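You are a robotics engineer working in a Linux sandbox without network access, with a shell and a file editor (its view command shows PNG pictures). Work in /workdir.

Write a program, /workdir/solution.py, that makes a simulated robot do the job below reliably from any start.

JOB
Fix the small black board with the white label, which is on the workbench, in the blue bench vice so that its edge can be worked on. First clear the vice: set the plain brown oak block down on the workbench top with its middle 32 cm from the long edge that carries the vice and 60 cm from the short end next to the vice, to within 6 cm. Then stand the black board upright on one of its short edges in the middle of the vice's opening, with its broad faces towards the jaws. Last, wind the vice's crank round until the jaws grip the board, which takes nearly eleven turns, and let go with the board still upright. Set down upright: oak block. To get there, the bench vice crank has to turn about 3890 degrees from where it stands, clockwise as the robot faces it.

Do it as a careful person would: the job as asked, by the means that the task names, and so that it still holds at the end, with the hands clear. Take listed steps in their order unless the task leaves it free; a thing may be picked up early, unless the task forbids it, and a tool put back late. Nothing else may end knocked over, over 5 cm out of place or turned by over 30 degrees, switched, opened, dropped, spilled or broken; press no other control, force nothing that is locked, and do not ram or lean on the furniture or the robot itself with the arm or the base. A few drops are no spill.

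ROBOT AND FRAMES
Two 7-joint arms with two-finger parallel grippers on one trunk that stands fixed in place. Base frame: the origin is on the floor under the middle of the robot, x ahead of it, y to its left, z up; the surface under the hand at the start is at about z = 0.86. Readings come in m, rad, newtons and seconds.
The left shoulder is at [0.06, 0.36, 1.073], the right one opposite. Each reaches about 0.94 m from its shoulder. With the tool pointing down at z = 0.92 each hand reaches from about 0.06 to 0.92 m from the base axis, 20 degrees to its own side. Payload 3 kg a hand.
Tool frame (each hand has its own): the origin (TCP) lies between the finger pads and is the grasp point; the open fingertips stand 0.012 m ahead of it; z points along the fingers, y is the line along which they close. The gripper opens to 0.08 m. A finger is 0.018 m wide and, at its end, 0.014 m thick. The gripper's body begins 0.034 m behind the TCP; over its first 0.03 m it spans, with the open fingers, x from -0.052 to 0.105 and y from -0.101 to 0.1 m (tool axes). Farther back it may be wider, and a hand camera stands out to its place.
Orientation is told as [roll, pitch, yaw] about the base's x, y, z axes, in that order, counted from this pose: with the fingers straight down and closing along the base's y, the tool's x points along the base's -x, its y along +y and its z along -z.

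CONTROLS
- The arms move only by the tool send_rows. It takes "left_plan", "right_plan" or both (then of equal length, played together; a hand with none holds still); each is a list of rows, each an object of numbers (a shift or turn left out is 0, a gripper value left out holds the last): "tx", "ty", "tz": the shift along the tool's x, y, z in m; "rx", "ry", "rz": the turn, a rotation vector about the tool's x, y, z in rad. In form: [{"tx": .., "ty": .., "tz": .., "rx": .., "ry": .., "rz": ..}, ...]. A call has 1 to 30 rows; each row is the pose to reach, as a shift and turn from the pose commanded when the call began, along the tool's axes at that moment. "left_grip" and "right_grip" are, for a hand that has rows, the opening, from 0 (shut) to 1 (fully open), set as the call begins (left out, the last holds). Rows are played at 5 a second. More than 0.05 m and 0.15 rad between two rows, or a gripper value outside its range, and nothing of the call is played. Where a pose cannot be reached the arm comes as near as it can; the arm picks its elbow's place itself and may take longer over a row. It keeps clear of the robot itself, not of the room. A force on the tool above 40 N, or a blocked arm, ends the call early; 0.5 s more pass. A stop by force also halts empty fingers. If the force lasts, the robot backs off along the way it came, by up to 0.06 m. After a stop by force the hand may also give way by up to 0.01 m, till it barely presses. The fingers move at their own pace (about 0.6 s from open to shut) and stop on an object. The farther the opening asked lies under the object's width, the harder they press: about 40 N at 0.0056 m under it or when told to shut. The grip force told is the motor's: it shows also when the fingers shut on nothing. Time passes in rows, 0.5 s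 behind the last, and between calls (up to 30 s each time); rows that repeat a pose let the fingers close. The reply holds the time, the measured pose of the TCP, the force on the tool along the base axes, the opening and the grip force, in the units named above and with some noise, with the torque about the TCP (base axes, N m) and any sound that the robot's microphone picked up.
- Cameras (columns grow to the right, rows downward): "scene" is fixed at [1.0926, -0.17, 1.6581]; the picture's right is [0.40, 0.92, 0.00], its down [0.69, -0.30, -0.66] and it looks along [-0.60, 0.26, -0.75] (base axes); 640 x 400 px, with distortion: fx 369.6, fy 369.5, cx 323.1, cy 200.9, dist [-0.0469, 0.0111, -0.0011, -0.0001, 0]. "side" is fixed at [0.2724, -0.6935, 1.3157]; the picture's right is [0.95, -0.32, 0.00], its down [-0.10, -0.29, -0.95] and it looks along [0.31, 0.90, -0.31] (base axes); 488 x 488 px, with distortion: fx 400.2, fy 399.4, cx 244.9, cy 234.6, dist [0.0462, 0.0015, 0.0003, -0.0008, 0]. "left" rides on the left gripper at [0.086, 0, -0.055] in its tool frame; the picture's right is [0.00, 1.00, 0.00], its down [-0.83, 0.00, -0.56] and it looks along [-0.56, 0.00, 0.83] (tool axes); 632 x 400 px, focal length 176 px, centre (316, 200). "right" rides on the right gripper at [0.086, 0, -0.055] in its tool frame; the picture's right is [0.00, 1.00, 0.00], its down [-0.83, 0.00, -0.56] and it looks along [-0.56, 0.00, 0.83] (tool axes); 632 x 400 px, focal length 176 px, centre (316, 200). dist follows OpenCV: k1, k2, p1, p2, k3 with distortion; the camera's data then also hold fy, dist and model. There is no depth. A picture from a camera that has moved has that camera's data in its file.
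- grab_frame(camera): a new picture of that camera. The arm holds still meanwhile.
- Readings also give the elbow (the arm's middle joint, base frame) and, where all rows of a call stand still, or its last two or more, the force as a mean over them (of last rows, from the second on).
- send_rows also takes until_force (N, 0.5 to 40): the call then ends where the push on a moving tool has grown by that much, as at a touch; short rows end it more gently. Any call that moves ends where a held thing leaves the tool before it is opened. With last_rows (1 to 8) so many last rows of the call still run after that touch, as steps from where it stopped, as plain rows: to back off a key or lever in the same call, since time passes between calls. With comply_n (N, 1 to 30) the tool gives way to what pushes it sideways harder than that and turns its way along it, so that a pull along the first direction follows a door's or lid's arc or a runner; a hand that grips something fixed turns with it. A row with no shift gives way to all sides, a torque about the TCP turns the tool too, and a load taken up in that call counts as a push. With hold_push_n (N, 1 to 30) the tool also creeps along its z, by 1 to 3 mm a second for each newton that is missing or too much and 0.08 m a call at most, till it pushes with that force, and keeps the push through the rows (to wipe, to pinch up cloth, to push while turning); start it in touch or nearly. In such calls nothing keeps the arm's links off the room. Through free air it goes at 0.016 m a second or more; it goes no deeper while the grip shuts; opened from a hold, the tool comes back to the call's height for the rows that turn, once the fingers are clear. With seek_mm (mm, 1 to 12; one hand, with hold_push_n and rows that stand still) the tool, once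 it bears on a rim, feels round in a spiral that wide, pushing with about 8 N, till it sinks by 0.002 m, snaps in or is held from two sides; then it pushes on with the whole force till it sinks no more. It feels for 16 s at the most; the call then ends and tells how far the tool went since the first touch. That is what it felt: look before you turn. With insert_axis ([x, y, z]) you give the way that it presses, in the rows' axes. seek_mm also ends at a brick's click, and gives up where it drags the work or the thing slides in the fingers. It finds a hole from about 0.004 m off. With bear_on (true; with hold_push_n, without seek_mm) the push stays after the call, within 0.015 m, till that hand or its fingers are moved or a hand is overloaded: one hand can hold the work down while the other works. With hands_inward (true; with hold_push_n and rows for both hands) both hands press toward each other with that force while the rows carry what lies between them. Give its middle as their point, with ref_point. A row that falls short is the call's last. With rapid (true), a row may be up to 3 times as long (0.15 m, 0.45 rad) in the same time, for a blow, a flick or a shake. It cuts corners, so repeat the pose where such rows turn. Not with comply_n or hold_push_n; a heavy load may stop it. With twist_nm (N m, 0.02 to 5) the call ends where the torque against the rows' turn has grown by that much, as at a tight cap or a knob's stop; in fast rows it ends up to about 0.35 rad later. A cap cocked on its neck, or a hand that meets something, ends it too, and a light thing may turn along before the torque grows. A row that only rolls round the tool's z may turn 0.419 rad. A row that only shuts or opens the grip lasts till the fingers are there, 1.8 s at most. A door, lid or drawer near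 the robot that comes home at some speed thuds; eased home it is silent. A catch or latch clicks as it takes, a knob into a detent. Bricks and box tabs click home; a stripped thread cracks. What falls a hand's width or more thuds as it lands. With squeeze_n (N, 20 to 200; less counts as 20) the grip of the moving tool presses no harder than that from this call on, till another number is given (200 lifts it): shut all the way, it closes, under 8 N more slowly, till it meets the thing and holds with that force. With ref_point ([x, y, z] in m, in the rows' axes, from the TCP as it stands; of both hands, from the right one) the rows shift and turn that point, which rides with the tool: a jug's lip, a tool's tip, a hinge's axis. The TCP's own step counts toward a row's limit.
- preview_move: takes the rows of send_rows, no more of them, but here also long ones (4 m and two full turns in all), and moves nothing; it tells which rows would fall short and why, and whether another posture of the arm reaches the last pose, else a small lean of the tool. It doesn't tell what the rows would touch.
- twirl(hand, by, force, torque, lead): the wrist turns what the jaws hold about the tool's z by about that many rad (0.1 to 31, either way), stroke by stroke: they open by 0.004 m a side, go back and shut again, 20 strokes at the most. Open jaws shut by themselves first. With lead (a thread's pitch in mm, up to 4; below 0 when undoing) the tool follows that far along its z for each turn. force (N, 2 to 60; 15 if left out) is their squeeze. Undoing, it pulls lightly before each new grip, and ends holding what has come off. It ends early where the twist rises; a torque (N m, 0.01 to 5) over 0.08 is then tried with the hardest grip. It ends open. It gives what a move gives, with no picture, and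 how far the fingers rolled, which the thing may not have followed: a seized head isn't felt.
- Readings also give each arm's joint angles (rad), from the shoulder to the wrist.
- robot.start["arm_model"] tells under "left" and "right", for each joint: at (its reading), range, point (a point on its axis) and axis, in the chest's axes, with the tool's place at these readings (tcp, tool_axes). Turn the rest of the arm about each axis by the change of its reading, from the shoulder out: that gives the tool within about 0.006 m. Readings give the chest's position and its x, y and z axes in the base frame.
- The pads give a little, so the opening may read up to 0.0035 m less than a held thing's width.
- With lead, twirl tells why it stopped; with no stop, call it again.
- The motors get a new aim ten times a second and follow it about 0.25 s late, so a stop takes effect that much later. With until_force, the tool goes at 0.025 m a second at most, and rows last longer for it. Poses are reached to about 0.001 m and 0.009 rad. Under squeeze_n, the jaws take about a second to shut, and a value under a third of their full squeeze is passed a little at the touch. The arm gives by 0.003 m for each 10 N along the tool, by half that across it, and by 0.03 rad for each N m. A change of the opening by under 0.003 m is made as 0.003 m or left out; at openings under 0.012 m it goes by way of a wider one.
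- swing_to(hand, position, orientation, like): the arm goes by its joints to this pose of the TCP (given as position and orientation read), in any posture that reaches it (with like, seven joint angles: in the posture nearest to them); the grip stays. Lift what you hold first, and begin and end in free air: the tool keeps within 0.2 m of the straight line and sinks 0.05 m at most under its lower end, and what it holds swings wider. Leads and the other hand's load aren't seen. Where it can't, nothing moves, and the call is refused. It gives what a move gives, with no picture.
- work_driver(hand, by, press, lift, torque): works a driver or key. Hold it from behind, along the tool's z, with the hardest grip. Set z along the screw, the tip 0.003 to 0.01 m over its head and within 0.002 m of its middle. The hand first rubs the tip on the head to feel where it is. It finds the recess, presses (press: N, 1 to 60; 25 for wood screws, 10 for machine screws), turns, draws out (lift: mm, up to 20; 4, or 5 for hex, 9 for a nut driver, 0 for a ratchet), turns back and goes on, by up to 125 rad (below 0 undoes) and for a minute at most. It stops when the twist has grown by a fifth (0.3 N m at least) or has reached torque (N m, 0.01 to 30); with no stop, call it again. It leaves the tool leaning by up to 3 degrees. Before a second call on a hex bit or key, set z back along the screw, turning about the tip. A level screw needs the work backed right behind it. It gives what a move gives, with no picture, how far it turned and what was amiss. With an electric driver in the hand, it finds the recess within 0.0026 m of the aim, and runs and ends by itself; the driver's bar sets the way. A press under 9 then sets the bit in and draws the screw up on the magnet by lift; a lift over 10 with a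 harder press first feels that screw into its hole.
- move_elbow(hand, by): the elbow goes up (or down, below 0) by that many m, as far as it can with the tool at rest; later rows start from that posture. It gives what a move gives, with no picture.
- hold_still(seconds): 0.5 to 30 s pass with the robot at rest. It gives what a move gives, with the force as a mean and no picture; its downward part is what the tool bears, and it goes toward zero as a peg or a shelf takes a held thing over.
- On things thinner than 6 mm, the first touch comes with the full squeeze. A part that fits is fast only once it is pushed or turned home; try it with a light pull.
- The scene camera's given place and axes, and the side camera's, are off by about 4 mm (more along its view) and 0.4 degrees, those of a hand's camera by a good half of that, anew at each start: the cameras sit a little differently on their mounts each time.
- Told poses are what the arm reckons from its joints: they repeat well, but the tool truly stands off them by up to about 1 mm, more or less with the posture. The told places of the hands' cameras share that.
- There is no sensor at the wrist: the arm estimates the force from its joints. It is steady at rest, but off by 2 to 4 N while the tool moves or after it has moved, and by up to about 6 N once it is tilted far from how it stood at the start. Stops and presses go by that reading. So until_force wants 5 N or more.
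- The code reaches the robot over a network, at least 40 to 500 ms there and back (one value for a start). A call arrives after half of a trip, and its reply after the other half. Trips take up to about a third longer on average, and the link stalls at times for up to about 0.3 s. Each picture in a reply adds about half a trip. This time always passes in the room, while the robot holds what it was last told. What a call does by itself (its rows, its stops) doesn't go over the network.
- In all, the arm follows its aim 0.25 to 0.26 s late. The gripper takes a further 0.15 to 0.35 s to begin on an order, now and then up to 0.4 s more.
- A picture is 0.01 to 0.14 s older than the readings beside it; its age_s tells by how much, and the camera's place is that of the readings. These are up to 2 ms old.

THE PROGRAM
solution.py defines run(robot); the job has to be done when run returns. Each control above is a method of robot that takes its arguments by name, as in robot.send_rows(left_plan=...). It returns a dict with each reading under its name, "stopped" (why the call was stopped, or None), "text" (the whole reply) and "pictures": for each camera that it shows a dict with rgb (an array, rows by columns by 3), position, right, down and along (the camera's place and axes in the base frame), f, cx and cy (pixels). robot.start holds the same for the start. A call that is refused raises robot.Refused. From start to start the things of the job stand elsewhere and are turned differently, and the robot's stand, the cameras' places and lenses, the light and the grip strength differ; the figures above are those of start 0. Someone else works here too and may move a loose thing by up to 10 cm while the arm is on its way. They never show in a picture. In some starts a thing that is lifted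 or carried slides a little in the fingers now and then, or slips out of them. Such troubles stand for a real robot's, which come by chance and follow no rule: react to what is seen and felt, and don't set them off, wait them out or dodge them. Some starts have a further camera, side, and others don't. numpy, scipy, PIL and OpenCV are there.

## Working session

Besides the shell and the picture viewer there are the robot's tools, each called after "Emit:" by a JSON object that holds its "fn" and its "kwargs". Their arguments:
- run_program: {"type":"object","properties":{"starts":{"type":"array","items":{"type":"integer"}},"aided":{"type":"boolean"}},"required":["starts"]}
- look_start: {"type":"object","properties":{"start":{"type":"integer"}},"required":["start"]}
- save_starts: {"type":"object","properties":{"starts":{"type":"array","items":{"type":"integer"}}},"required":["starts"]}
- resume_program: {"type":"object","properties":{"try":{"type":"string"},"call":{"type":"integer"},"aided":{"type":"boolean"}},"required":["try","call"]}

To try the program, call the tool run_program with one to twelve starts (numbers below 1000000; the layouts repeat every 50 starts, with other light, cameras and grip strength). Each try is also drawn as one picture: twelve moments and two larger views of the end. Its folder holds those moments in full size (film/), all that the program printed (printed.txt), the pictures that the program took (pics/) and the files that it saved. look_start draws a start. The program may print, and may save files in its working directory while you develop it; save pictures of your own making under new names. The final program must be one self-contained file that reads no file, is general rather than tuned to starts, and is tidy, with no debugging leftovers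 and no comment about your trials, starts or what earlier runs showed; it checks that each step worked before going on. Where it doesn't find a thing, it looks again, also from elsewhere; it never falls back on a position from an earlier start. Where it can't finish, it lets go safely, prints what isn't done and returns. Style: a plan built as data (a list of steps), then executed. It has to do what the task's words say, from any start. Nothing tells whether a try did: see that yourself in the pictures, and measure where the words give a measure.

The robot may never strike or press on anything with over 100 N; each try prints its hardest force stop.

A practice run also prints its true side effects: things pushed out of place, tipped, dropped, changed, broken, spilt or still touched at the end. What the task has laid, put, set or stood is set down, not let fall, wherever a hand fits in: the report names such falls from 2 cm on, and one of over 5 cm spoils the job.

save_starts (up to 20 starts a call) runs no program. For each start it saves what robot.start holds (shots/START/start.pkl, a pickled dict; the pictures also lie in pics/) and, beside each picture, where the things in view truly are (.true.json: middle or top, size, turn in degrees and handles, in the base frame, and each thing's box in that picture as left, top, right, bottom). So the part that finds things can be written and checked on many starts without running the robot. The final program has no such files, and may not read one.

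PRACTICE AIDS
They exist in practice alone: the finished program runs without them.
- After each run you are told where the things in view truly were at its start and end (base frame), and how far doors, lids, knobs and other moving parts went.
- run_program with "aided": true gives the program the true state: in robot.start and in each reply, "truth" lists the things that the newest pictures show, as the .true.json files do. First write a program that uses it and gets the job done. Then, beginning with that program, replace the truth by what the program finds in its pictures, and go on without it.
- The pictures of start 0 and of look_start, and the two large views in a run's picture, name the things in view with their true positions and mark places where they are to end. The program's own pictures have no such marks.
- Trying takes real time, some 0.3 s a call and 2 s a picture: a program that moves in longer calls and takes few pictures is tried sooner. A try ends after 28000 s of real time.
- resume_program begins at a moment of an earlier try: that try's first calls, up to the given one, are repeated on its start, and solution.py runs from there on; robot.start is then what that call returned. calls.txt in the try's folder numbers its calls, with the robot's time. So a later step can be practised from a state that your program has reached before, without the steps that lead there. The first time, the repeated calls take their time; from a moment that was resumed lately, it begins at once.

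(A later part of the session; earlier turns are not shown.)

```bash
cd /workdir; cat > common.py <<'E'
import pickle, json, glob, numpy as np, cv2
def load(i):
    s=pickle.load(open(f'/workdir/shots/{i}/start.pkl','rb'))
    T={}
    for f in glob.glob(f'/workdir/shots/{i}/pics/*.true.json'):
        for t in json.load(open(f))['things']:
            T.setdefault(t['name'],t)
    return s,T
E
python3 -c "
from common import *
names=set()
for i in range(40):
    s,T=load(i)
    names|=set(T)
    o=T['oak block for the vice'];b=T.get('finish sample');v=T['vice throat'];c=T['bench vice crank'];be=T['assembly bench'];j=T['bench vice moving jaw']
    print(i,'oak',o['centre'],o['size'],o['yaw'],'| brd',b['centre'],b['size'],b['yaw'],'| thr',v['top'],v['size'],v['yaw'],'| h',c['handles'],c['pivot'],c['now'],c['shut_open'],'| bench',be['centre'],be['size'],be['yaw'],j['now'],j['shut_open'])
print(names)
for i in range(40):
    s,T=load(i)
    print(i,s['left_position'],s['left_orientation'],s['right_position'],s['right_orientation'],s['chest position'],list(s['pictures']),s['pictures']['scene']['position'],s['pictures']['scene']['f'],s['pictures']['scene']['rgb'].shape, s['pictures']['left']['f'],s['pictures']['left']['rgb'].shape)
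"
```

```text
0 oak [0.59, 0.27, 1.01] [0.1, 0.045, 0.06] 0.0 | brd [0.831, 0.057, 0.868] [0.1, 0.07, 0.016] -126.0 | thr [0.59, 0.27, 0.93] [0.072, 0.048] 0.0 | h [[0.402, 0.2, 0.9]] [0.46, 0.27, 0.9] 0.0 [0.0, 4680.0] | bench [0.82, -0.6, 0.43] [0.64, 2.1, 0.86] 0.0 0.0 [0.0, 0.078]
1 oak [0.59, 0.22, 1.01] [0.1, 0.045, 0.06] 0.0 | brd [0.851, -0.026, 0.868] [0.1, 0.07, 0.016] 103.0 | thr [0.59, 0.22, 0.93] [0.072, 0.048] 0.0 | h [[0.402, 0.15, 0.9]] [0.46, 0.22, 0.9] 0.0 [0.0, 4680.0] | bench [0.82, -0.65, 0.43] [0.64, 2.1, 0.86] 0.0 0.0 [0.0, 0.078]
2 oak [0.59, 0.22, 1.01] [0.1, 0.045, 0.06] 0.0 | brd [0.906, 0.189, 0.868] [0.1, 0.07, 0.016] 84.0 | thr [0.59, 0.22, 0.93] [0.072, 0.048] 0.0 | h [[0.402, 0.15, 0.9]] [0.46, 0.22, 0.9] 0.0 [0.0, 4680.0] | bench [0.82, -0.65, 0.43] [0.64, 2.1, 0.86] 0.0 0.0 [0.0, 0.078]
3 oak [0.59, 0.22, 1.01] [0.1, 0.045, 0.06] 0.0 | brd [0.831, -0.046, 0.868] [0.1, 0.07, 0.016] -65.0 | thr [0.59, 0.22, 0.93] [0.072, 0.048] 0.0 | h [[0.402, 0.15, 0.9]] [0.46, 0.22, 0.9] 0.0 [0.0, 4680.0] | bench [0.82, -0.65, 0.43] [0.64, 2.1, 0.86] 0.0 0.0 [0.0, 0.078]
4 oak [0.59, 0.22, 1.01] [0.1, 0.045, 0.06] 0.0 | brd [0.798, 0.012, 0.868] [0.1, 0.07, 0.016] 178.0 | thr [0.59, 0.22, 0.93] [0.072, 0.048] 0.0 | h [[0.402, 0.15, 0.9]] [0.46, 0.22, 0.9] 0.0 [0.0, 4680.0] | bench [0.82, -0.65, 0.43] [0.64, 2.1, 0.86] 0.0 0.0 [0.0, 0.078]
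5 oak [0.59, 0.27, 1.01] [0.1, 0.045, 0.06] 0.0 | brd [0.659, -0.014, 0.868] [0.1, 0.07, 0.016] -134.0 | thr [0.59, 0.27, 0.93] [0.072, 0.048] 0.0 | h [[0.402, 0.2, 0.9]] [0.46, 0.27, 0.9] 0.0 [0.0, 4680.0] | bench [0.82, -0.6, 0.43] [0.64, 2.1, 0.86] 0.0 0.0 [0.0, 0.078]
6 oak [0.59, 0.27, 1.01] [0.1, 0.045, 0.06] 0.0 | brd [0.851, 0.197, 0.868] [0.1, 0.07, 0.016] 153.0 | thr [0.59, 0.27, 0.93] [0.072, 0.048] 0.0 | h [[0.402, 0.2, 0.9]] [0.46, 0.27, 0.9] 0.0 [0.0, 4680.0] | bench [0.82, -0.6, 0.43] [0.64, 2.1, 0.86] 0.0 0.0 [0.0, 0.078]
7 oak [0.59, 0.22, 1.01] [0.1, 0.045, 0.06] 0.0 | brd [0.908, 0.096, 0.868] [0.1, 0.07, 0.016] 25.0 | thr [0.59, 0.22, 0.93] [0.072, 0.048] 0.0 | h [[0.402, 0.15, 0.9]] [0.46, 0.22, 0.9] 0.0 [0.0, 4680.0] | bench [0.82, -0.65, 0.43] [0.64, 2.1, 0.86] 0.0 0.0 [0.0, 0.078]
8 oak [0.59, 0.22, 1.01] [0.1, 0.045, 0.06] 0.0 | brd [0.939, -0.238, 0.868] [0.1, 0.07, 0.016] -111.0 | thr [0.59, 0.22, 0.93] [0.072, 0.048] 0.0 | h [[0.402, 0.15, 0.9]] [0.46, 0.22, 0.9] 0.0 [0.0, 4680.0] | bench [0.82, -0.65, 0.43] [0.64, 2.1, 0.86] 0.0 0.0 [0.0, 0.078]
9 oak [0.573, -0.262, 1.01] [0.1, 0.045, 0.06] -45.0 | brd [0.592, -0.678, 0.868] [0.1, 0.07, 0.016] 15.0 | thr [0.573, -0.262, 0.93] [0.072, 0.048] -45.0 | h [[0.39, -0.178, 0.9]] [0.481, -0.17, 0.9] 0.0 [0.0, 4680.0] | bench [0.12, -1.039, 0.43] [0.64, 2.1, 0.86] -45.0 0.0 [0.0, 0.078]
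10 oak [0.59, 0.22, 1.01] [0.1, 0.045, 0.06] 0.0 | brd [0.707, -0.209, 0.868] [0.1, 0.07, 0.016] -82.0 | thr [0.59, 0.22, 0.93] [0.072, 0.048] 0.0 | h [[0.402, 0.15, 0.9]] [0.46, 0.22, 0.9] 0.0 [0.0, 4680.0] | bench [0.82, -0.65, 0.43] [0.64, 2.1, 0.86] 0.0 0.0 [0.0, 0.078]
11 oak [0.59, 0.22, 1.01] [0.1, 0.045, 0.06] 0.0 | brd [0.56, -0.179, 0.868] [0.1, 0.07, 0.016] 70.0 | thr [0.59, 0.22, 0.93] [0.072, 0.048] 0.0 | h [[0.402, 0.15, 0.9]] [0.46, 0.22, 0.9] 0.0 [0.0, 4680.0] | bench [0.82, -0.65, 0.43] [0.64, 2.1, 0.86] 0.0 0.0 [0.0, 0.078]
12 oak [0.59, 0.27, 1.01] [0.1, 0.045, 0.06] 0.0 | brd [0.662, -0.093, 0.868] [0.1, 0.07, 0.016] -40.0 | thr [0.59, 0.27, 0.93] [0.072, 0.048] 0.0 | h [[0.402, 0.2, 0.9]] [0.46, 0.27, 0.9] 0.0 [0.0, 4680.0] | bench [0.82, -0.6, 0.43] [0.64, 2.1, 0.86] 0.0 0.0 [0.0, 0.078]
13 oak [0.573, -0.261, 1.01] [0.1, 0.045, 0.06] -45.0 | brd [0.545, -0.553, 0.868] [0.1, 0.07, 0.016] -92.0 | thr [0.573, -0.261, 0.93] [0.072, 0.048] -45.0 | h [[0.39, -0.178, 0.9]] [0.481, -0.17, 0.9] 0.0 [0.0, 4680.0] | bench [0.121, -1.039, 0.43] [0.64, 2.1, 0.86] -45.0 0.0 [0.0, 0.078]
14 oak [0.714, -0.12, 1.01] [0.1, 0.045, 0.06] -45.0 | brd [0.565, -0.302, 0.868] [0.1, 0.07, 0.016] -117.0 | thr [0.714, -0.12, 0.93] [0.072, 0.048] -45.0 | h [[0.532, -0.037, 0.9]] [0.622, -0.028, 0.9] 0.0 [0.0, 4680.0] | bench [0.262, -0.898, 0.43] [0.64, 2.1, 0.86] -45.0 0.0 [0.0, 0.078]
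15 oak [0.608, -0.226, 1.01] [0.1, 0.045, 0.06] -45.0 | brd [0.669, -0.482, 0.868] [0.1, 0.07, 0.016] 73.0 | thr [0.608, -0.226, 0.93] [0.072, 0.048] -45.0 | h [[0.426, -0.143, 0.9]] [0.516, -0.134, 0.9] 0.0 [0.0, 4680.0] | bench [0.156, -1.004, 0.43] [0.64, 2.1, 0.86] -45.0 0.0 [0.0, 0.078]
16 oak [0.59, 0.27, 1.01] [0.1, 0.045, 0.06] 0.0 | brd [0.803, 0.052, 0.868] [0.1, 0.07, 0.016] -67.0 | thr [0.59, 0.27, 0.93] [0.072, 0.048] 0.0 | h [[0.402, 0.2, 0.9]] [0.46, 0.27, 0.9] 0.0 [0.0, 4680.0] | bench [0.82, -0.6, 0.43] [0.64, 2.1, 0.86] 0.0 0.0 [0.0, 0.078]
17 oak [0.714, -0.12, 1.01] [0.1, 0.045, 0.06] -45.0 | brd [0.65, -0.257, 0.868] [0.1, 0.07, 0.016] 132.0 | thr [0.714, -0.12, 0.93] [0.072, 0.048] -45.0 | h [[0.532, -0.037, 0.9]] [0.622, -0.028, 0.9] 0.0 [0.0, 4680.0] | bench [0.262, -0.898, 0.43] [0.64, 2.1, 0.86] -45.0 0.0 [0.0, 0.078]
18 oak [0.59, 0.22, 1.01] [0.1, 0.045, 0.06] 0.0 | brd [0.795, -0.074, 0.868] [0.1, 0.07, 0.016] -136.0 | thr [0.59, 0.22, 0.93] [0.072, 0.048] 0.0 | h [[0.402, 0.15, 0.9]] [0.46, 0.22, 0.9] 0.0 [0.0, 4680.0] | bench [0.82, -0.65, 0.43] [0.64, 2.1, 0.86] 0.0 0.0 [0.0, 0.078]
19 oak [0.59, 0.22, 1.01] [0.1, 0.045, 0.06] 0.0 | brd [0.892, 0.095, 0.868] [0.1, 0.07, 0.016] -162.0 | thr [0.59, 0.22, 0.93] [0.072, 0.048] 0.0 | h [[0.402, 0.15, 0.9]] [0.46, 0.22, 0.9] 0.0 [0.0, 4680.0] | bench [0.82, -0.65, 0.43] [0.64, 2.1, 0.86] 0.0 0.0 [0.0, 0.078]
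20 oak [0.59, 0.22, 1.01] [0.1, 0.045, 0.06] 0.0 | brd [0.902, 0.105, 0.868] [0.1, 0.07, 0.016] -162.0 | thr [0.59, 0.22, 0.93] [0.072, 0.048] 0.0 | h [[0.402, 0.15, 0.9]] [0.46, 0.22, 0.9] 0.0 [0.0, 4680.0] | bench [0.82, -0.65, 0.43] [0.64, 2.1, 0.86] 0.0 0.0 [0.0, 0.078]
21 oak [0.573, -0.261, 1.01] [0.1, 0.045, 0.06] -45.0 | brd [0.619, -0.48, 0.868] [0.1, 0.07, 0.016] 134.0 | thr [0.573, -0.261, 0.93] [0.072, 0.048] -45.0 | h [[0.39, -0.178, 0.9]] [0.481, -0.17, 0.9] 0.0 [0.0, 4680.0] | bench [0.121, -1.039, 0.43] [0.64, 2.1, 0.86] -45.0 0.0 [0.0, 0.078]
22 oak [0.59, 0.22, 1.01] [0.1, 0.045, 0.06] 0.0 | brd [0.562, 0.018, 0.868] [0.1, 0.07, 0.016] 15.0 | thr [0.59, 0.22, 0.93] [0.072, 0.048] 0.0 | h [[0.402, 0.15, 0.9]] [0.46, 0.22, 0.9] 0.0 [0.0, 4680.0] | bench [0.82, -0.65, 0.43] [0.64, 2.1, 0.86] 0.0 0.0 [0.0, 0.078]
23 oak [0.785, -0.049, 1.01] [0.1, 0.045, 0.06] -45.0 | brd [0.595, -0.289, 0.868] [0.1, 0.07, 0.016] -75.0 | thr [0.785, -0.049, 0.93] [0.072, 0.048] -45.0 | h [[0.602, 0.034, 0.9]] [0.693, 0.043, 0.9] 0.0 [0.0, 4680.0] | bench [0.333, -0.827, 0.43] [0.64, 2.1, 0.86] -45.0 0.0 [0.0, 0.078]
24 oak [0.608, -0.226, 1.01] [0.1, 0.045, 0.06] -45.0 | brd [0.651, -0.496, 0.868] [0.1, 0.07, 0.016] -42.0 | thr [0.608, -0.226, 0.93] [0.072, 0.048] -45.0 | h [[0.426, -0.143, 0.9]] [0.516, -0.134, 0.9] 0.0 [0.0, 4680.0] | bench [0.156, -1.004, 0.43] [0.64, 2.1, 0.86] -45.0 0.0 [0.0, 0.078]
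25 oak [0.59, 0.22, 1.01] [0.1, 0.045, 0.06] 0.0 | brd [0.78, 0.044, 0.868] [0.1, 0.07, 0.016] -118.0 | thr [0.59, 0.22, 0.93] [0.072, 0.048] 0.0 | h [[0.402, 0.15, 0.9]] [0.46, 0.22, 0.9] 0.0 [0.0, 4680.0] | bench [0.82, -0.65, 0.43] [0.64, 2.1, 0.86] 0.0 0.0 [0.0, 0.078]
26 oak [0.59, 0.22, 1.01] [0.1, 0.045, 0.06] 0.0 | brd [0.765, 0.012, 0.868] [0.1, 0.07, 0.016] -140.0 | thr [0.59, 0.22, 0.93] [0.072, 0.048] 0.0 | h [[0.402, 0.15, 0.9]] [0.46, 0.22, 0.9] 0.0 [0.0, 4680.0] | bench [0.82, -0.65, 0.43] [0.64, 2.1, 0.86] 0.0 0.0 [0.0, 0.078]
27 oak [0.59, 0.27, 1.01] [0.1, 0.045, 0.06] 0.0 | brd [0.697, 0.124, 0.868] [0.1, 0.07, 0.016] -161.0 | thr [0.59, 0.27, 0.93] [0.072, 0.048] 0.0 | h [[0.402, 0.2, 0.9]] [0.46, 0.27, 0.9] 0.0 [0.0, 4680.0] | bench [0.82, -0.6, 0.43] [0.64, 2.1, 0.86] 0.0 0.0 [0.0, 0.078]
28 oak [0.59, 0.22, 1.01] [0.1, 0.045, 0.06] 0.0 | brd [0.594, -0.184, 0.868] [0.1, 0.07, 0.016] -44.0 | thr [0.59, 0.22, 0.93] [0.072, 0.048] 0.0 | h [[0.402, 0.15, 0.9]] [0.46, 0.22, 0.9] 0.0 [0.0, 4680.0] | bench [0.82, -0.65, 0.43] [0.64, 2.1, 0.86] 0.0 0.0 [0.0, 0.078]
29 oak [0.608, -0.226, 1.01] [0.1, 0.045, 0.06] -45.0 | brd [0.783, -0.43, 0.868] [0.1, 0.07, 0.016] 34.0 | thr [0.608, -0.226, 0.93] [0.072, 0.048] -45.0 | h [[0.426, -0.143, 0.9]] [0.516, -0.134, 0.9] 0.0 [0.0, 4680.0] | bench [0.156, -1.004, 0.43] [0.64, 2.1, 0.86] -45.0 0.0 [0.0, 0.078]
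30 oak [0.59, 0.22, 1.01] [0.1, 0.045, 0.06] 0.0 | brd [0.862, 0.289, 0.868] [0.1, 0.07, 0.016] 125.0 | thr [0.59, 0.22, 0.93] [0.072, 0.048] 0.0 | h [[0.402, 0.15, 0.9]] [0.46, 0.22, 0.9] 0.0 [0.0, 4680.0] | bench [0.82, -0.65, 0.43] [0.64, 2.1, 0.86] 0.0 0.0 [0.0, 0.078]
31 oak [0.59, 0.22, 1.01] [0.1, 0.045, 0.06] 0.0 | brd [0.704, -0.185, 0.868] [0.1, 0.07, 0.016] -122.0 | thr [0.59, 0.22, 0.93] [0.072, 0.048] 0.0 | h [[0.402, 0.15, 0.9]] [0.46, 0.22, 0.9] 0.0 [0.0, 4680.0] | bench [0.82, -0.65, 0.43] [0.64, 2.1, 0.86] 0.0 0.0 [0.0, 0.078]
32 oak [0.59, 0.27, 1.01] [0.1, 0.045, 0.06] 0.0 | brd [0.788, 0.312, 0.868] [0.1, 0.07, 0.016] -83.0 | thr [0.59, 0.27, 0.93] [0.072, 0.048] 0.0 | h [[0.402, 0.2, 0.9]] [0.46, 0.27, 0.9] 0.0 [0.0, 4680.0] | bench [0.82, -0.6, 0.43] [0.64, 2.1, 0.86] 0.0 0.0 [0.0, 0.078]
33 oak [0.59, 0.22, 1.01] [0.1, 0.045, 0.06] 0.0 | brd [0.741, 0.085, 0.868] [0.1, 0.07, 0.016] -12.0 | thr [0.59, 0.22, 0.93] [0.072, 0.048] 0.0 | h [[0.402, 0.15, 0.9]] [0.46, 0.22, 0.9] 0.0 [0.0, 4680.0] | bench [0.82, -0.65, 0.43] [0.64, 2.1, 0.86] 0.0 0.0 [0.0, 0.078]
34 oak [0.608, -0.226, 1.01] [0.1, 0.045, 0.06] -45.0 | brd [0.667, -0.428, 0.868] [0.1, 0.07, 0.016] -3.0 | thr [0.608, -0.226, 0.93] [0.072, 0.048] -45.0 | h [[0.426, -0.143, 0.9]] [0.516, -0.134, 0.9] 0.0 [0.0, 4680.0] | bench [0.156, -1.004, 0.43] [0.64, 2.1, 0.86] -45.0 0.0 [0.0, 0.078]
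35 oak [0.59, 0.27, 1.01] [0.1, 0.045, 0.06] 0.0 | brd [0.913, 0.057, 0.868] [0.1, 0.07, 0.016] 62.0 | thr [0.59, 0.27, 0.93] [0.072, 0.048] 0.0 | h [[0.402, 0.2, 0.9]] [0.46, 0.27, 0.9] 0.0 [0.0, 4680.0] | bench [0.82, -0.6, 0.43] [0.64, 2.1, 0.86] 0.0 0.0 [0.0, 0.078]
36 oak [0.59, 0.22, 1.01] [0.1, 0.045, 0.06] 0.0 | brd [0.627, -0.032, 0.868] [0.1, 0.07, 0.016] 67.0 | thr [0.59, 0.22, 0.93] [0.072, 0.048] 0.0 | h [[0.402, 0.15, 0.9]] [0.46, 0.22, 0.9] 0.0 [0.0, 4680.0] | bench [0.82, -0.65, 0.43] [0.64, 2.1, 0.86] 0.0 0.0 [0.0, 0.078]
37 oak [0.573, -0.261, 1.01] [0.1, 0.045, 0.06] -45.0 | brd [0.562, -0.486, 0.868] [0.1, 0.07, 0.016] 34.0 | thr [0.573, -0.261, 0.93] [0.072, 0.048] -45.0 | h [[0.39, -0.178, 0.9]] [0.481, -0.17, 0.9] 0.0 [0.0, 4680.0] | bench [0.121, -1.039, 0.43] [0.64, 2.1, 0.86] -45.0 0.0 [0.0, 0.078]
38 oak [0.59, 0.22, 1.01] [0.1, 0.045, 0.06] 0.0 | brd [0.643, -0.099, 0.868] [0.1, 0.07, 0.016] 172.0 | thr [0.59, 0.22, 0.93] [0.072, 0.048] 0.0 | h [[0.402, 0.15, 0.9]] [0.46, 0.22, 0.9] 0.0 [0.0, 4680.0] | bench [0.82, -0.65, 0.43] [0.64, 2.1, 0.86] 0.0 0.0 [0.0, 0.078]
39 oak [0.59, 0.27, 1.01] [0.1, 0.045, 0.06] 0.0 | brd [0.724, 0.026, 0.868] [0.1, 0.07, 0.016] 2.0 | thr [0.59, 0.27, 0.93] [0.072, 0.048] 0.0 | h [[0.402, 0.2, 0.9]] [0.46, 0.27, 0.9] 0.0 [0.0, 4680.0] | bench [0.82, -0.6, 0.43] [0.64, 2.1, 0.86] 0.0 0.0 [0.0, 0.078]
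{'oak block for the vice', 'assembly bench', 'bench vice crank', 'drawer side with dowels second dowel', 'vice throat', 'drawer side with dowels first dowel', 'bench vice moving jaw', 'drawer side with dowels', 'tape measure', 'finish sample'}
0 [0.5383, 0.4019, 1.2001] [0.002, 0.002, -0.002] [0.4806, -0.0673, 1.1938] [0.0, 0.0, -0.002] [-0.0, -0.0002, 1.0731] ['scene', 'right', 'left', 'side'] [ 1.0926 -0.17    1.6581] 369.6 (400, 640, 3) 175.9 (400, 632, 3)
1 [0.4791, 0.2946, 1.1547] [0.0, 0.0, 0.0] [0.6375, -0.14, 1.198] [0.0, 0.0, 0.0] [-0.0002, -0.0001, 1.0729] ['scene', 'right', 'left', 'side'] [0.2631 0.9356 1.819 ] 511.8 (400, 640, 3) 175.9 (400, 632, 3)
2 [0.4657, 0.3784, 1.1948] [0.0, 0.0, 0.002] [0.5931, -0.0942, 1.2465] [0.0, 0.0, 0.0] [-0.0001, -0.0001, 1.0731] ['scene', 'right', 'left', 'side'] [0.4459 0.8441 1.5337] 509.8 (400, 640, 3) 175.9 (400, 632, 3)
3 [0.4987, 0.2782, 1.1499] [0.0, 0.002, 0.002] [0.611, -0.1895, 1.1927] [0.0, 0.0, -0.002] [-0.0001, -0.0002, 1.073] ['scene', 'right', 'left', 'side'] [ 1.4651 -0.543   2.2436] 511.8 (400, 640, 3) 175.9 (400, 632, 3)
4 [0.5813, 0.3621, 1.1555] [0.0, 0.0, 0.002] [0.6253, -0.1658, 1.1866] [0.0, 0.0, 0.0] [-0.0001, -0.0002, 1.0731] ['scene', 'right', 'left', 'side'] [ 0.4674 -0.6337  1.6141] 511.8 (400, 640, 3) 175.9 (400, 632, 3)
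5 [0.4998, 0.4784, 1.195] [0.002, 0.0, -0.004] [0.5952, -0.1014, 1.1534] [0.0, 0.0, 0.0] [-0.0, -0.0001, 1.0731] ['scene', 'right', 'left', 'side'] [1.1135 0.2523 1.7084] 481.7 (400, 640, 3) 175.9 (400, 632, 3)
6 [0.4494, 0.4136, 1.2264] [0.0, 0.0, 0.0] [0.5567, 0.0111, 1.2186] [0.0, 0.0, 0.0] [-0.0, -0.0, 1.0731] ['scene', 'right', 'left', 'side'] [ 0.3056 -0.6347  1.5401] 511.8 (400, 640, 3) 175.9 (400, 632, 3)
7 [0.5155, 0.4556, 1.1511] [0.0, -0.002, 0.0] [0.5899, -0.0812, 1.2296] [0.002, -0.002, -0.002] [0.0, -0.0, 1.073] ['scene', 'right', 'left', 'side'] [ 1.0703 -0.3053  1.689 ] 391.7 (400, 640, 3) 175.9 (400, 632, 3)
8 [0.4837, 0.3247, 1.2042] [0.0, 0.0, 0.0] [0.6254, -0.1203, 1.1465] [0.0, 0.0, 0.0] [0.0001, -0.0, 1.073] ['scene', 'right', 'left', 'side'] [ 1.3202 -0.3705  2.0524] 441.8 (400, 640, 3) 175.9 (400, 632, 3)
9 [0.3319, -0.0501, 1.1463] [0.0, 0.002, 0.002] [0.4713, -0.5002, 1.2423] [-0.002, 0.002, 0.002] [0.0001, -0.0, 1.073] ['scene', 'right', 'left', 'side'] [-0.0779 -0.9884  1.5082] 492.2 (400, 640, 3) 175.9 (400, 632, 3)
10 [0.4908, 0.2523, 1.145] [0.0, 0.0, 0.0] [0.596, -0.1554, 1.1473] [0.0, 0.0, 0.0] [-0.0002, -0.0001, 1.0729] ['scene', 'right', 'left', 'side'] [ 1.069  -0.4289  2.0418] 488.7 (400, 640, 3) 175.9 (400, 632, 3)
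11 [0.4584, 0.3681, 1.1484] [0.0, 0.0, 0.0] [0.595, -0.1677, 1.2409] [0.0, 0.0, 0.0] [0.0001, 0.0, 1.0731] ['scene', 'right', 'left', 'side'] [ 0.8922 -0.2637  1.7961] 352.9 (400, 640, 3) 175.9 (400, 632, 3)
12 [0.5667, 0.3778, 1.2082] [0.0, 0.0, 0.0] [0.4728, -0.1084, 1.2489] [0.0, 0.0, 0.0] [-0.0001, 0.0, 1.073] ['scene', 'right', 'left', 'side'] [ 0.1297 -0.5644  1.5373] 511.8 (400, 640, 3) 175.9 (400, 632, 3)
13 [0.4841, -0.0347, 1.1859] [0.0, 0.0, 0.0] [0.366, -0.4683, 1.2132] [0.0, 0.002, 0.002] [-0.0002, 0.0, 1.073] ['scene', 'right', 'left', 'side'] [ 0.6648 -0.8119  1.731 ] 367.0 (400, 640, 3) 175.9 (400, 632, 3)
14 [0.5528, 0.0895, 1.1749] [0.0, 0.0, 0.0] [0.4259, -0.3416, 1.1777] [0.002, 0.0, 0.0] [-0.0001, -0.0001, 1.0729] ['scene', 'right', 'left', 'side'] [ 1.2064 -0.1576  1.4758] 510.3 (400, 640, 3) 175.9 (400, 632, 3)
15 [0.4793, -0.0736, 1.2542] [0.0, 0.0, 0.0] [0.428, -0.4204, 1.2074] [0.0, 0.001, 0.0] [-0.0001, 0.0, 1.0731] ['scene', 'right', 'left', 'side'] [ 0.2094 -1.0739  1.4847] 433.6 (400, 640, 3) 175.9 (400, 632, 3)
16 [0.5252, 0.4517, 1.2015] [0.0, 0.0, 0.0] [0.5362, -0.0824, 1.232] [0.0, 0.0, 0.0] [0.0, 0.0, 1.0731] ['scene', 'right', 'left', 'side'] [ 0.9667 -0.2858  1.705 ] 372.1 (400, 640, 3) 175.9 (400, 632, 3)
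17 [0.4708, 0.1167, 1.2307] [0.0, 0.0, 0.0] [0.4767, -0.2882, 1.2339] [0.0, -0.002, -0.002] [-0.0002, -0.0002, 1.0729] ['scene', 'right', 'left', 'side'] [ 0.1355 -1.0303  1.8795] 511.8 (400, 640, 3) 175.9 (400, 632, 3)
18 [0.4103, 0.3232, 1.2006] [0.0, 0.002, -0.002] [0.5136, -0.1143, 1.2457] [0.0, 0.0, 0.0] [-0.0, -0.0, 1.0729] ['scene', 'right', 'left', 'side'] [ 0.9301 -0.3493  1.7176] 359.0 (400, 640, 3) 175.9 (400, 632, 3)
19 [0.5284, 0.3238, 1.1615] [0.0, -0.002, 0.0] [0.6115, -0.1563, 1.173] [0.0, 0.0, 0.0] [0.0, 0.0001, 1.073] ['scene', 'right', 'left', 'side'] [ 1.0237 -0.2664  1.7761] 377.8 (400, 640, 3) 175.9 (400, 632, 3)
20 [0.426, 0.3282, 1.1818] [0.0, 0.0, 0.0] [0.5951, -0.1539, 1.1862] [0.0, 0.0, 0.0] [-0.0001, 0.0001, 1.0729] ['scene', 'right', 'left', 'side'] [ 1.1431 -0.2175  1.7153] 393.5 (400, 640, 3) 175.9 (400, 632, 3)
21 [0.5381, -0.0325, 1.2082] [0.0, 0.0, 0.002] [0.3833, -0.4914, 1.1885] [0.0, 0.0, 0.002] [0.0001, 0.0001, 1.073] ['scene', 'right', 'left', 'side'] [ 0.9345 -0.648   1.6701] 400.8 (400, 640, 3) 175.9 (400, 632, 3)
22 [0.4704, 0.3753, 1.1972] [0.0, 0.0, 0.0] [0.5387, -0.1453, 1.1647] [0.0, 0.0, 0.0] [-0.0, 0.0, 1.073] ['scene', 'right', 'left', 'side'] [1.0119 0.1663 1.7808] 465.3 (400, 640, 3) 175.9 (400, 632, 3)
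23 [0.5318, 0.1745, 1.1697] [0.0, 0.0, 0.0] [0.5771, -0.3304, 1.2367] [0.0, 0.0, 0.0] [-0.0, -0.0, 1.0728] ['scene', 'right', 'left', 'side'] [ 0.1587 -0.7844  1.4847] 511.8 (400, 640, 3) 175.9 (400, 632, 3)
24 [0.4787, -0.0775, 1.2131] [0.0, 0.0, 0.0] [0.3988, -0.4704, 1.2483] [0.002, 0.0, 0.0] [-0.0, 0.0, 1.0731] ['scene', 'right', 'left', 'side'] [ 0.9155 -0.7995  2.0503] 499.7 (400, 640, 3) 175.9 (400, 632, 3)
25 [0.4756, 0.3151, 1.1847] [0.0, 0.0, 0.0] [0.4754, -0.0966, 1.1987] [0.0, 0.002, 0.0] [-0.0002, -0.0001, 1.0731] ['scene', 'right', 'left', 'side'] [0.4984 1.0646 1.7092] 511.8 (400, 640, 3) 175.9 (400, 632, 3)
26 [0.4357, 0.2817, 1.2297] [0.0, 0.0, 0.0] [0.642, -0.1108, 1.1979] [0.0, 0.0, 0.0] [0.0, 0.0, 1.0731] ['scene', 'right', 'left', 'side'] [ 1.0452 -0.2208  1.6897] 360.6 (400, 640, 3) 175.9 (400, 632, 3)
27 [0.5261, 0.45, 1.2497] [0.0, 0.0, 0.0] [0.5602, -0.063, 1.1715] [0.0, 0.0, 0.0] [-0.0001, -0.0001, 1.0728] ['scene', 'right', 'left', 'side'] [1.0813 0.0601 1.7328] 391.7 (400, 640, 3) 175.9 (400, 632, 3)
28 [0.5215, 0.2777, 1.1959] [0.0, 0.0, 0.0] [0.4742, -0.1028, 1.2437] [0.0, 0.0, 0.0] [0.0, -0.0001, 1.0728] ['scene', 'right', 'left', 'side'] [ 1.1074 -0.1703  1.6493] 369.9 (400, 640, 3) 175.9 (400, 632, 3)
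29 [0.562, 0.003, 1.1841] [0.0, 0.0, 0.002] [0.4949, -0.4665, 1.1841] [0.0, 0.0, 0.002] [0.0001, -0.0002, 1.0728] ['scene', 'right', 'left', 'side'] [-0.2107 -0.7691  1.5401] 511.8 (400, 640, 3) 175.9 (400, 632, 3)
30 [0.4779, 0.3536, 1.1656] [-0.002, -0.002, 0.002] [0.5489, -0.0474, 1.1719] [0.0, 0.0, 0.002] [0.0, -0.0, 1.0729] ['scene', 'right', 'left', 'side'] [ 0.3561 -0.7714  1.5725] 511.8 (400, 640, 3) 175.9 (400, 632, 3)
31 [0.5069, 0.2829, 1.2377] [-0.002, 0.0, 0.002] [0.5274, -0.137, 1.1446] [0.0, 0.0, 0.0] [-0.0001, -0.0001, 1.0731] ['scene', 'right', 'left', 'side'] [ 1.1117 -0.1697  1.6458] 370.6 (400, 640, 3) 175.9 (400, 632, 3)
32 [0.3797, 0.4161, 1.2196] [0.0, 0.0, 0.0] [0.4851, 0.0157, 1.1467] [0.0, 0.0, 0.0] [0.0001, 0.0, 1.073] ['scene', 'right', 'left', 'side'] [ 0.9659 -0.2414  1.7885] 359.0 (400, 640, 3) 175.9 (400, 632, 3)
33 [0.4659, 0.3661, 1.2162] [0.0, 0.0, 0.0] [0.5103, -0.1271, 1.1866] [0.0, 0.0, 0.0] [0.0, -0.0, 1.0731] ['scene', 'right', 'left', 'side'] [ 1.0715 -0.2368  1.673 ] 364.5 (400, 640, 3) 175.9 (400, 632, 3)
34 [0.485, -0.0132, 1.2046] [0.0, 0.0, 0.0] [0.4856, -0.4792, 1.2254] [0.0, -0.002, 0.0] [-0.0001, -0.0, 1.0729] ['scene', 'right', 'left', 'side'] [ 0.0831 -0.8927  1.6474] 437.6 (400, 640, 3) 175.9 (400, 632, 3)
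35 [0.4902, 0.4041, 1.1994] [-0.002, 0.0, 0.0] [0.4787, -0.0788, 1.2075] [0.0, 0.0, 0.0] [0.0, 0.0001, 1.0731] ['scene', 'right', 'left', 'side'] [ 1.134  -0.1044  1.728 ] 355.5 (400, 640, 3) 175.9 (400, 632, 3)
36 [0.5874, 0.371, 1.2326] [0.0, 0.0, 0.0] [0.6645, -0.174, 1.1746] [0.0, 0.0, 0.002] [-0.0, 0.0001, 1.0729] ['scene', 'right', 'left', 'side'] [ 0.4184 -0.7107  1.5154] 511.8 (400, 640, 3) 175.9 (400, 632, 3)
37 [0.5194, -0.0138, 1.2243] [0.0, 0.0, 0.002] [0.3445, -0.4092, 1.1524] [0.0, 0.0, 0.0] [-0.0001, -0.0001, 1.073] ['scene', 'right', 'left', 'side'] [ 0.5781 -0.821   1.7649] 357.6 (400, 640, 3) 175.9 (400, 632, 3)
38 [0.5218, 0.3687, 1.1984] [0.0, 0.0, 0.0] [0.6229, -0.1492, 1.2202] [0.0, 0.0, 0.0] [-0.0002, 0.0001, 1.0731] ['scene', 'right', 'left', 'side'] [ 0.9883 -0.2075  1.7576] 354.2 (400, 640, 3) 175.9 (400, 632, 3)
39 [0.4917, 0.4882, 1.189] [0.0, 0.0, 0.0] [0.5593, -0.0222, 1.245] [0.0, 0.0, 0.002] [-0.0, -0.0, 1.073] ['scene', 'right', 'left', 'side'] [ 1.2121 -0.3679  1.9645] 511.8 (400, 640, 3) 175.9 (400, 632, 3)
```

```bash
cd /workdir; mkdir -p v; python3 -c "
from common import *
for cam in ['scene','left']:
  for k in range(2):
    ims=[]
    for i in range(k*12,k*12+12):
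        s,T=load(i)
        im=cv2.resize(s['pictures'][cam]['rgb'][:,:,::-1],(640,400)).copy()
        cv2.putText(im,str(i),(5,25),0,0.9,(0,255,255),2)
        ims.append(im)
    cv2.imwrite(f'v/{cam}{k}.png',np.vstack([np.hstack(ims[r*3:r*3+3]) for r in range(4)]))
"
```

```text
(no output)
```

View /workdir/v/scene0.png

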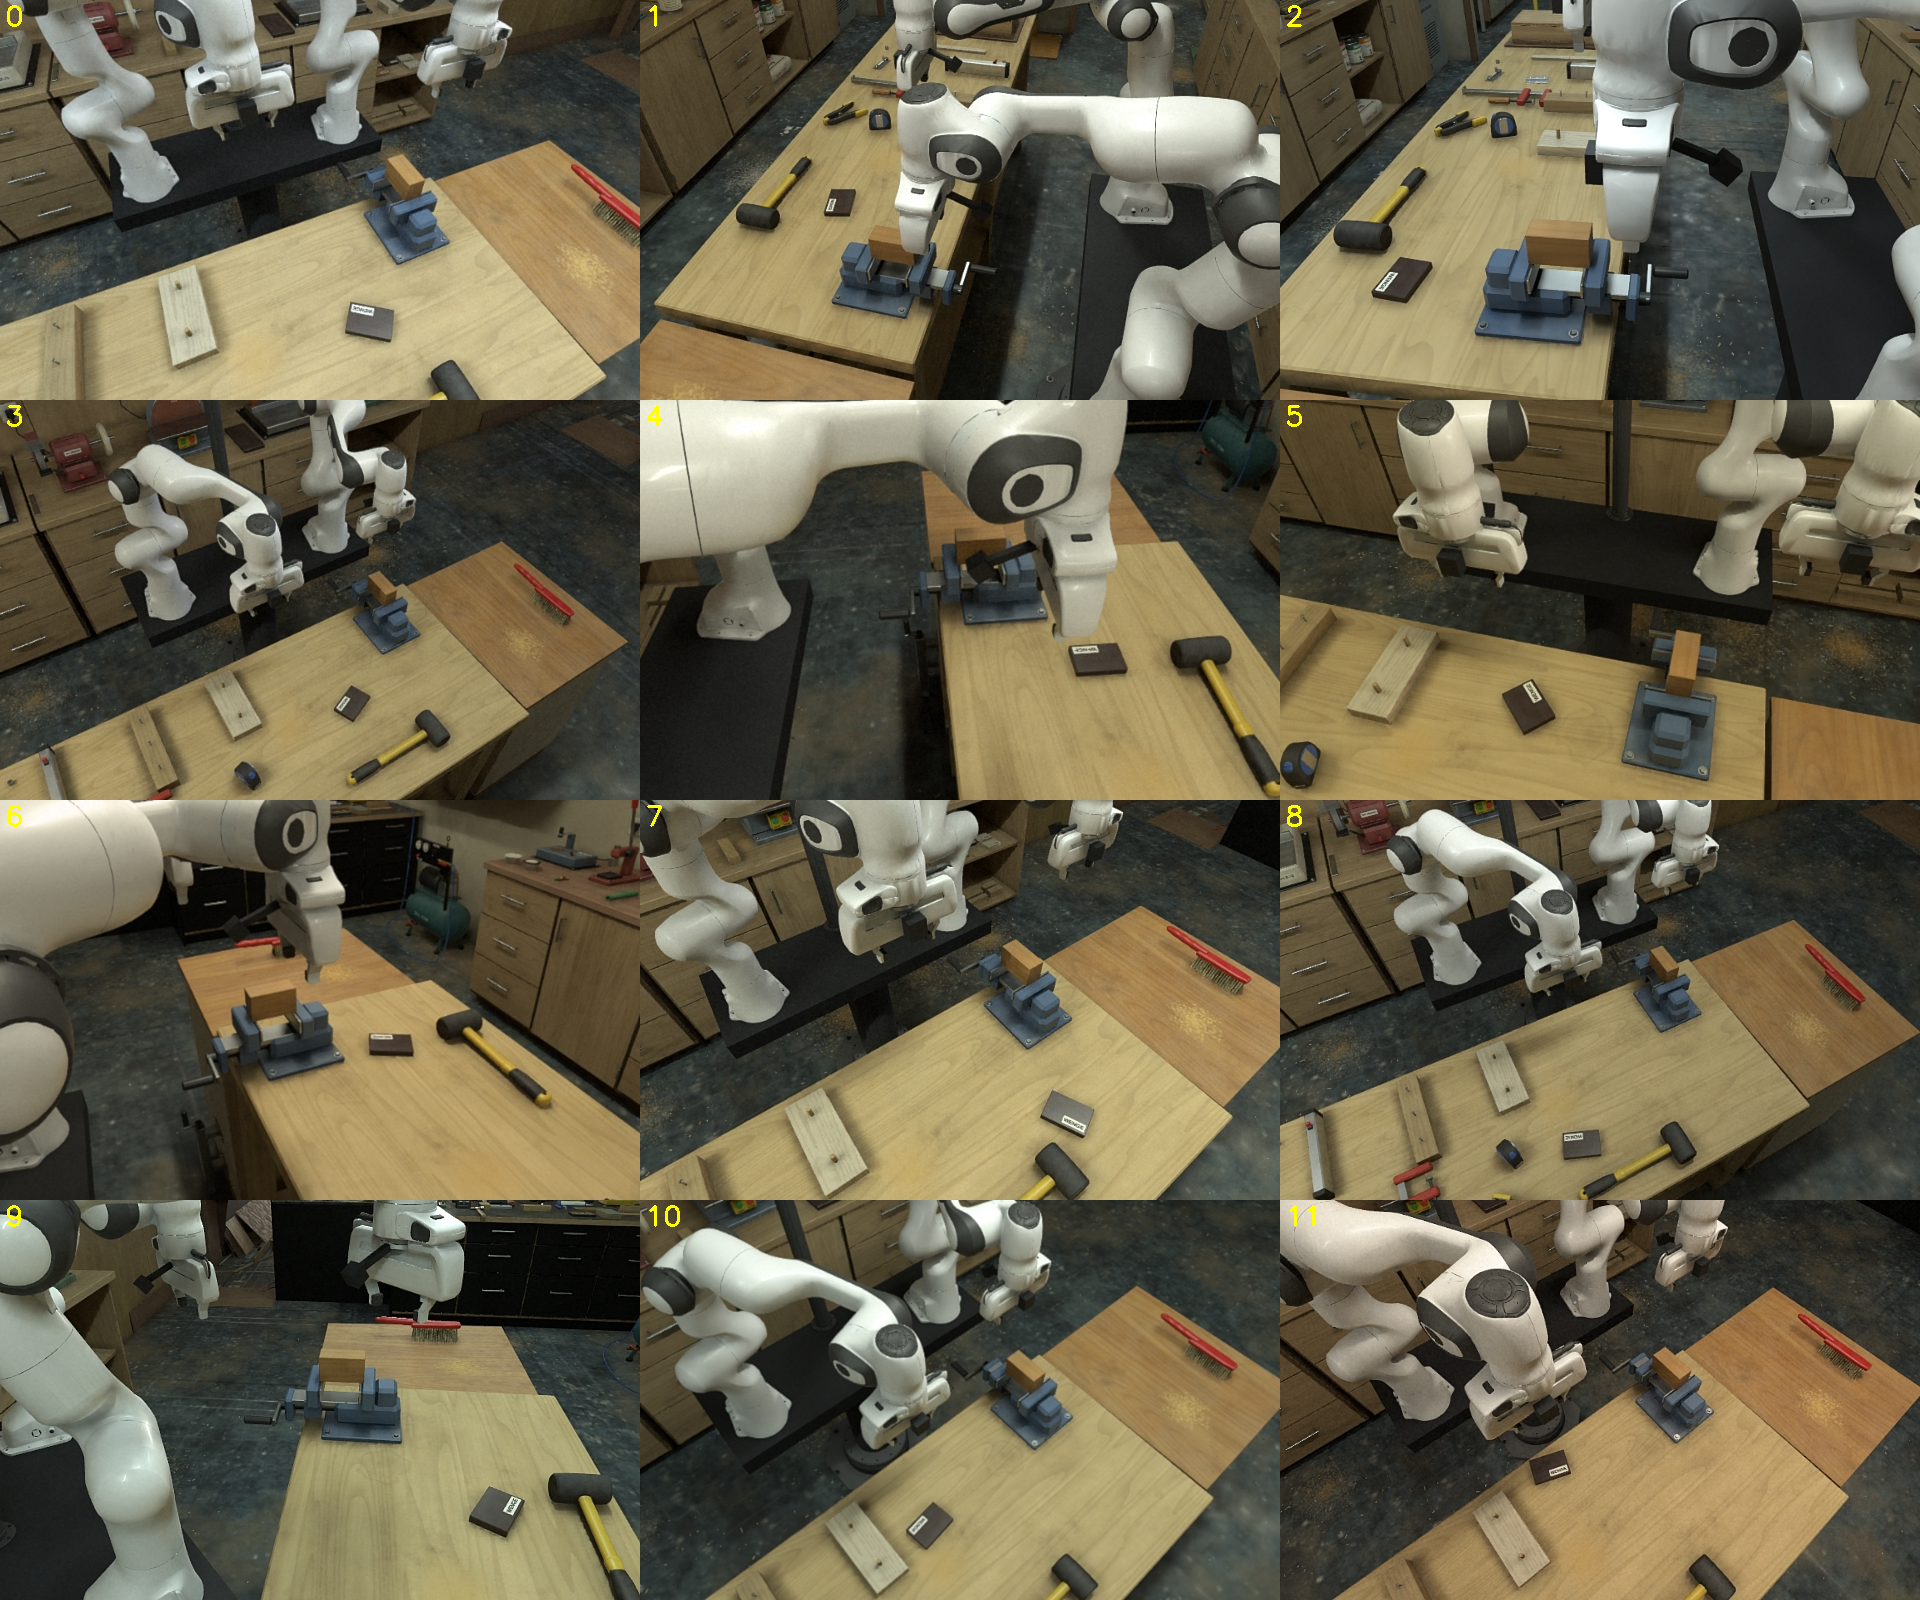

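View /workdir/v/left0.png

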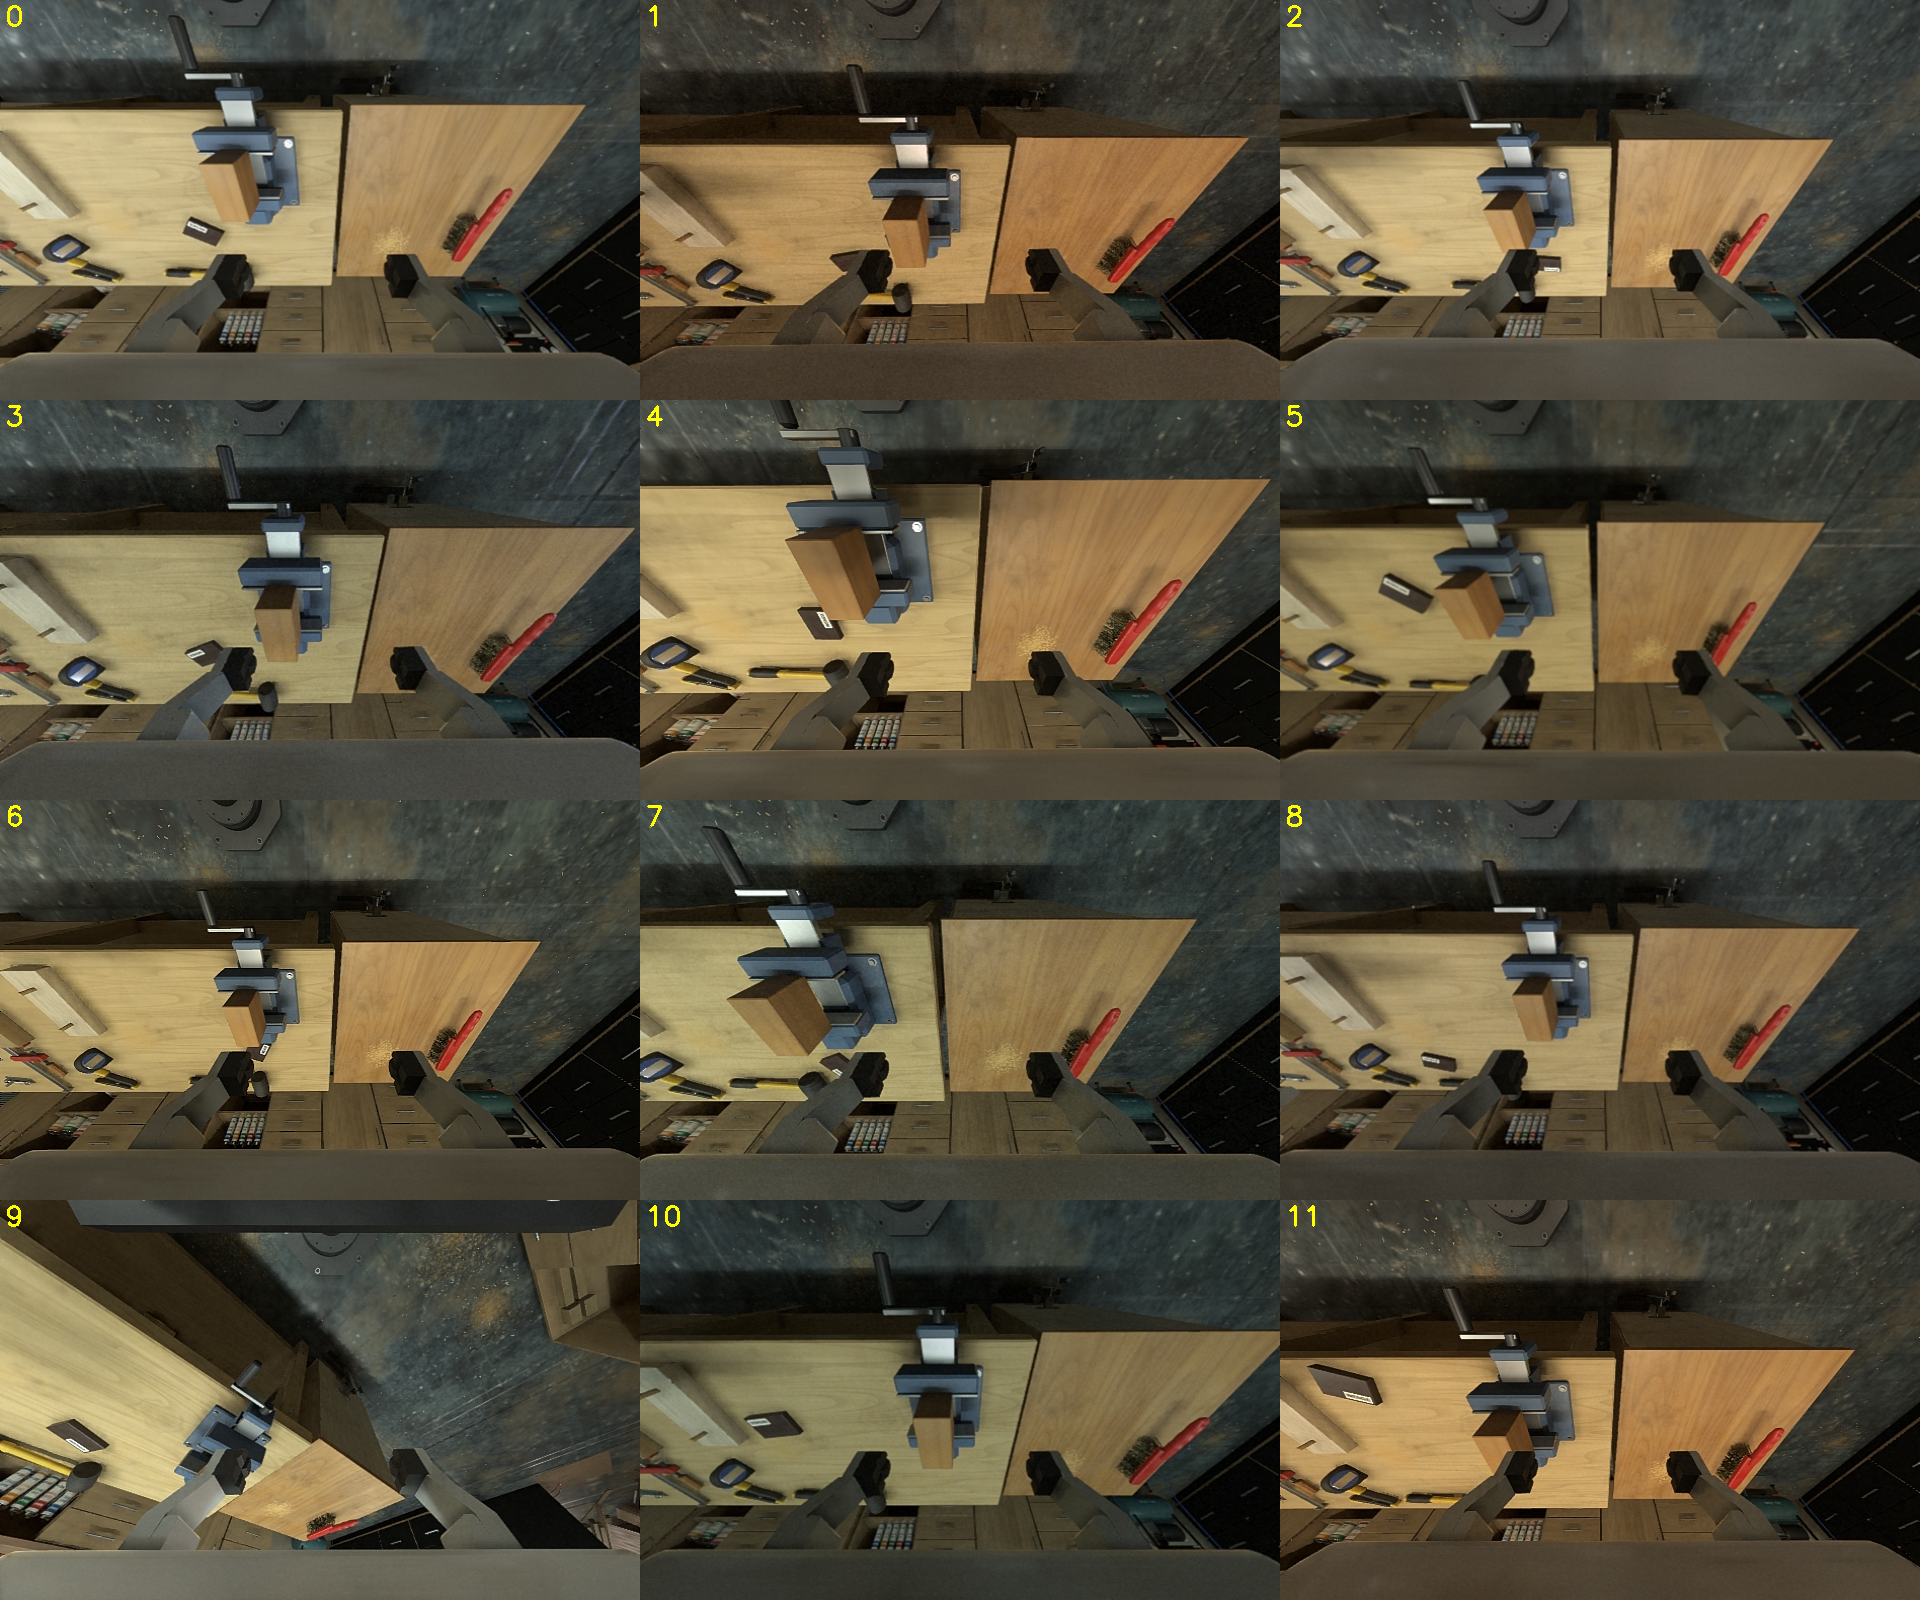

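```bash
cd /workdir; python3 -c "
from common import *
ims=[]
for i,cam in [(2,'scene'),(9,'scene'),(6,'scene'),(5,'scene'),(4,'left'),(7,'left')]:
    s,T=load(i)
    tt={t['name']:t for t in json.load(open(f'shots/{i}/pics/000_{cam}.true.json'))['things']}
    b=tt['bench vice moving jaw']['box']; cx,cy=(b[0]+b[2])//2,(b[1]+b[3])//2
    im=cv2.copyMakeBorder(s['pictures'][cam]['rgb'][:,:,::-1],200,200,200,200,0)
    im=im[cy+200-100:cy+200+100,cx+200-150:cx+200+150]
    ims.append(cv2.resize(im,None,fx=3,fy=3,interpolation=cv2.INTER_CUBIC))
cv2.imwrite('v/z.png',np.vstack([np.hstack(ims[r*2:r*2+2]) for r in range(3)]))
"
```

```text
(no output)
```

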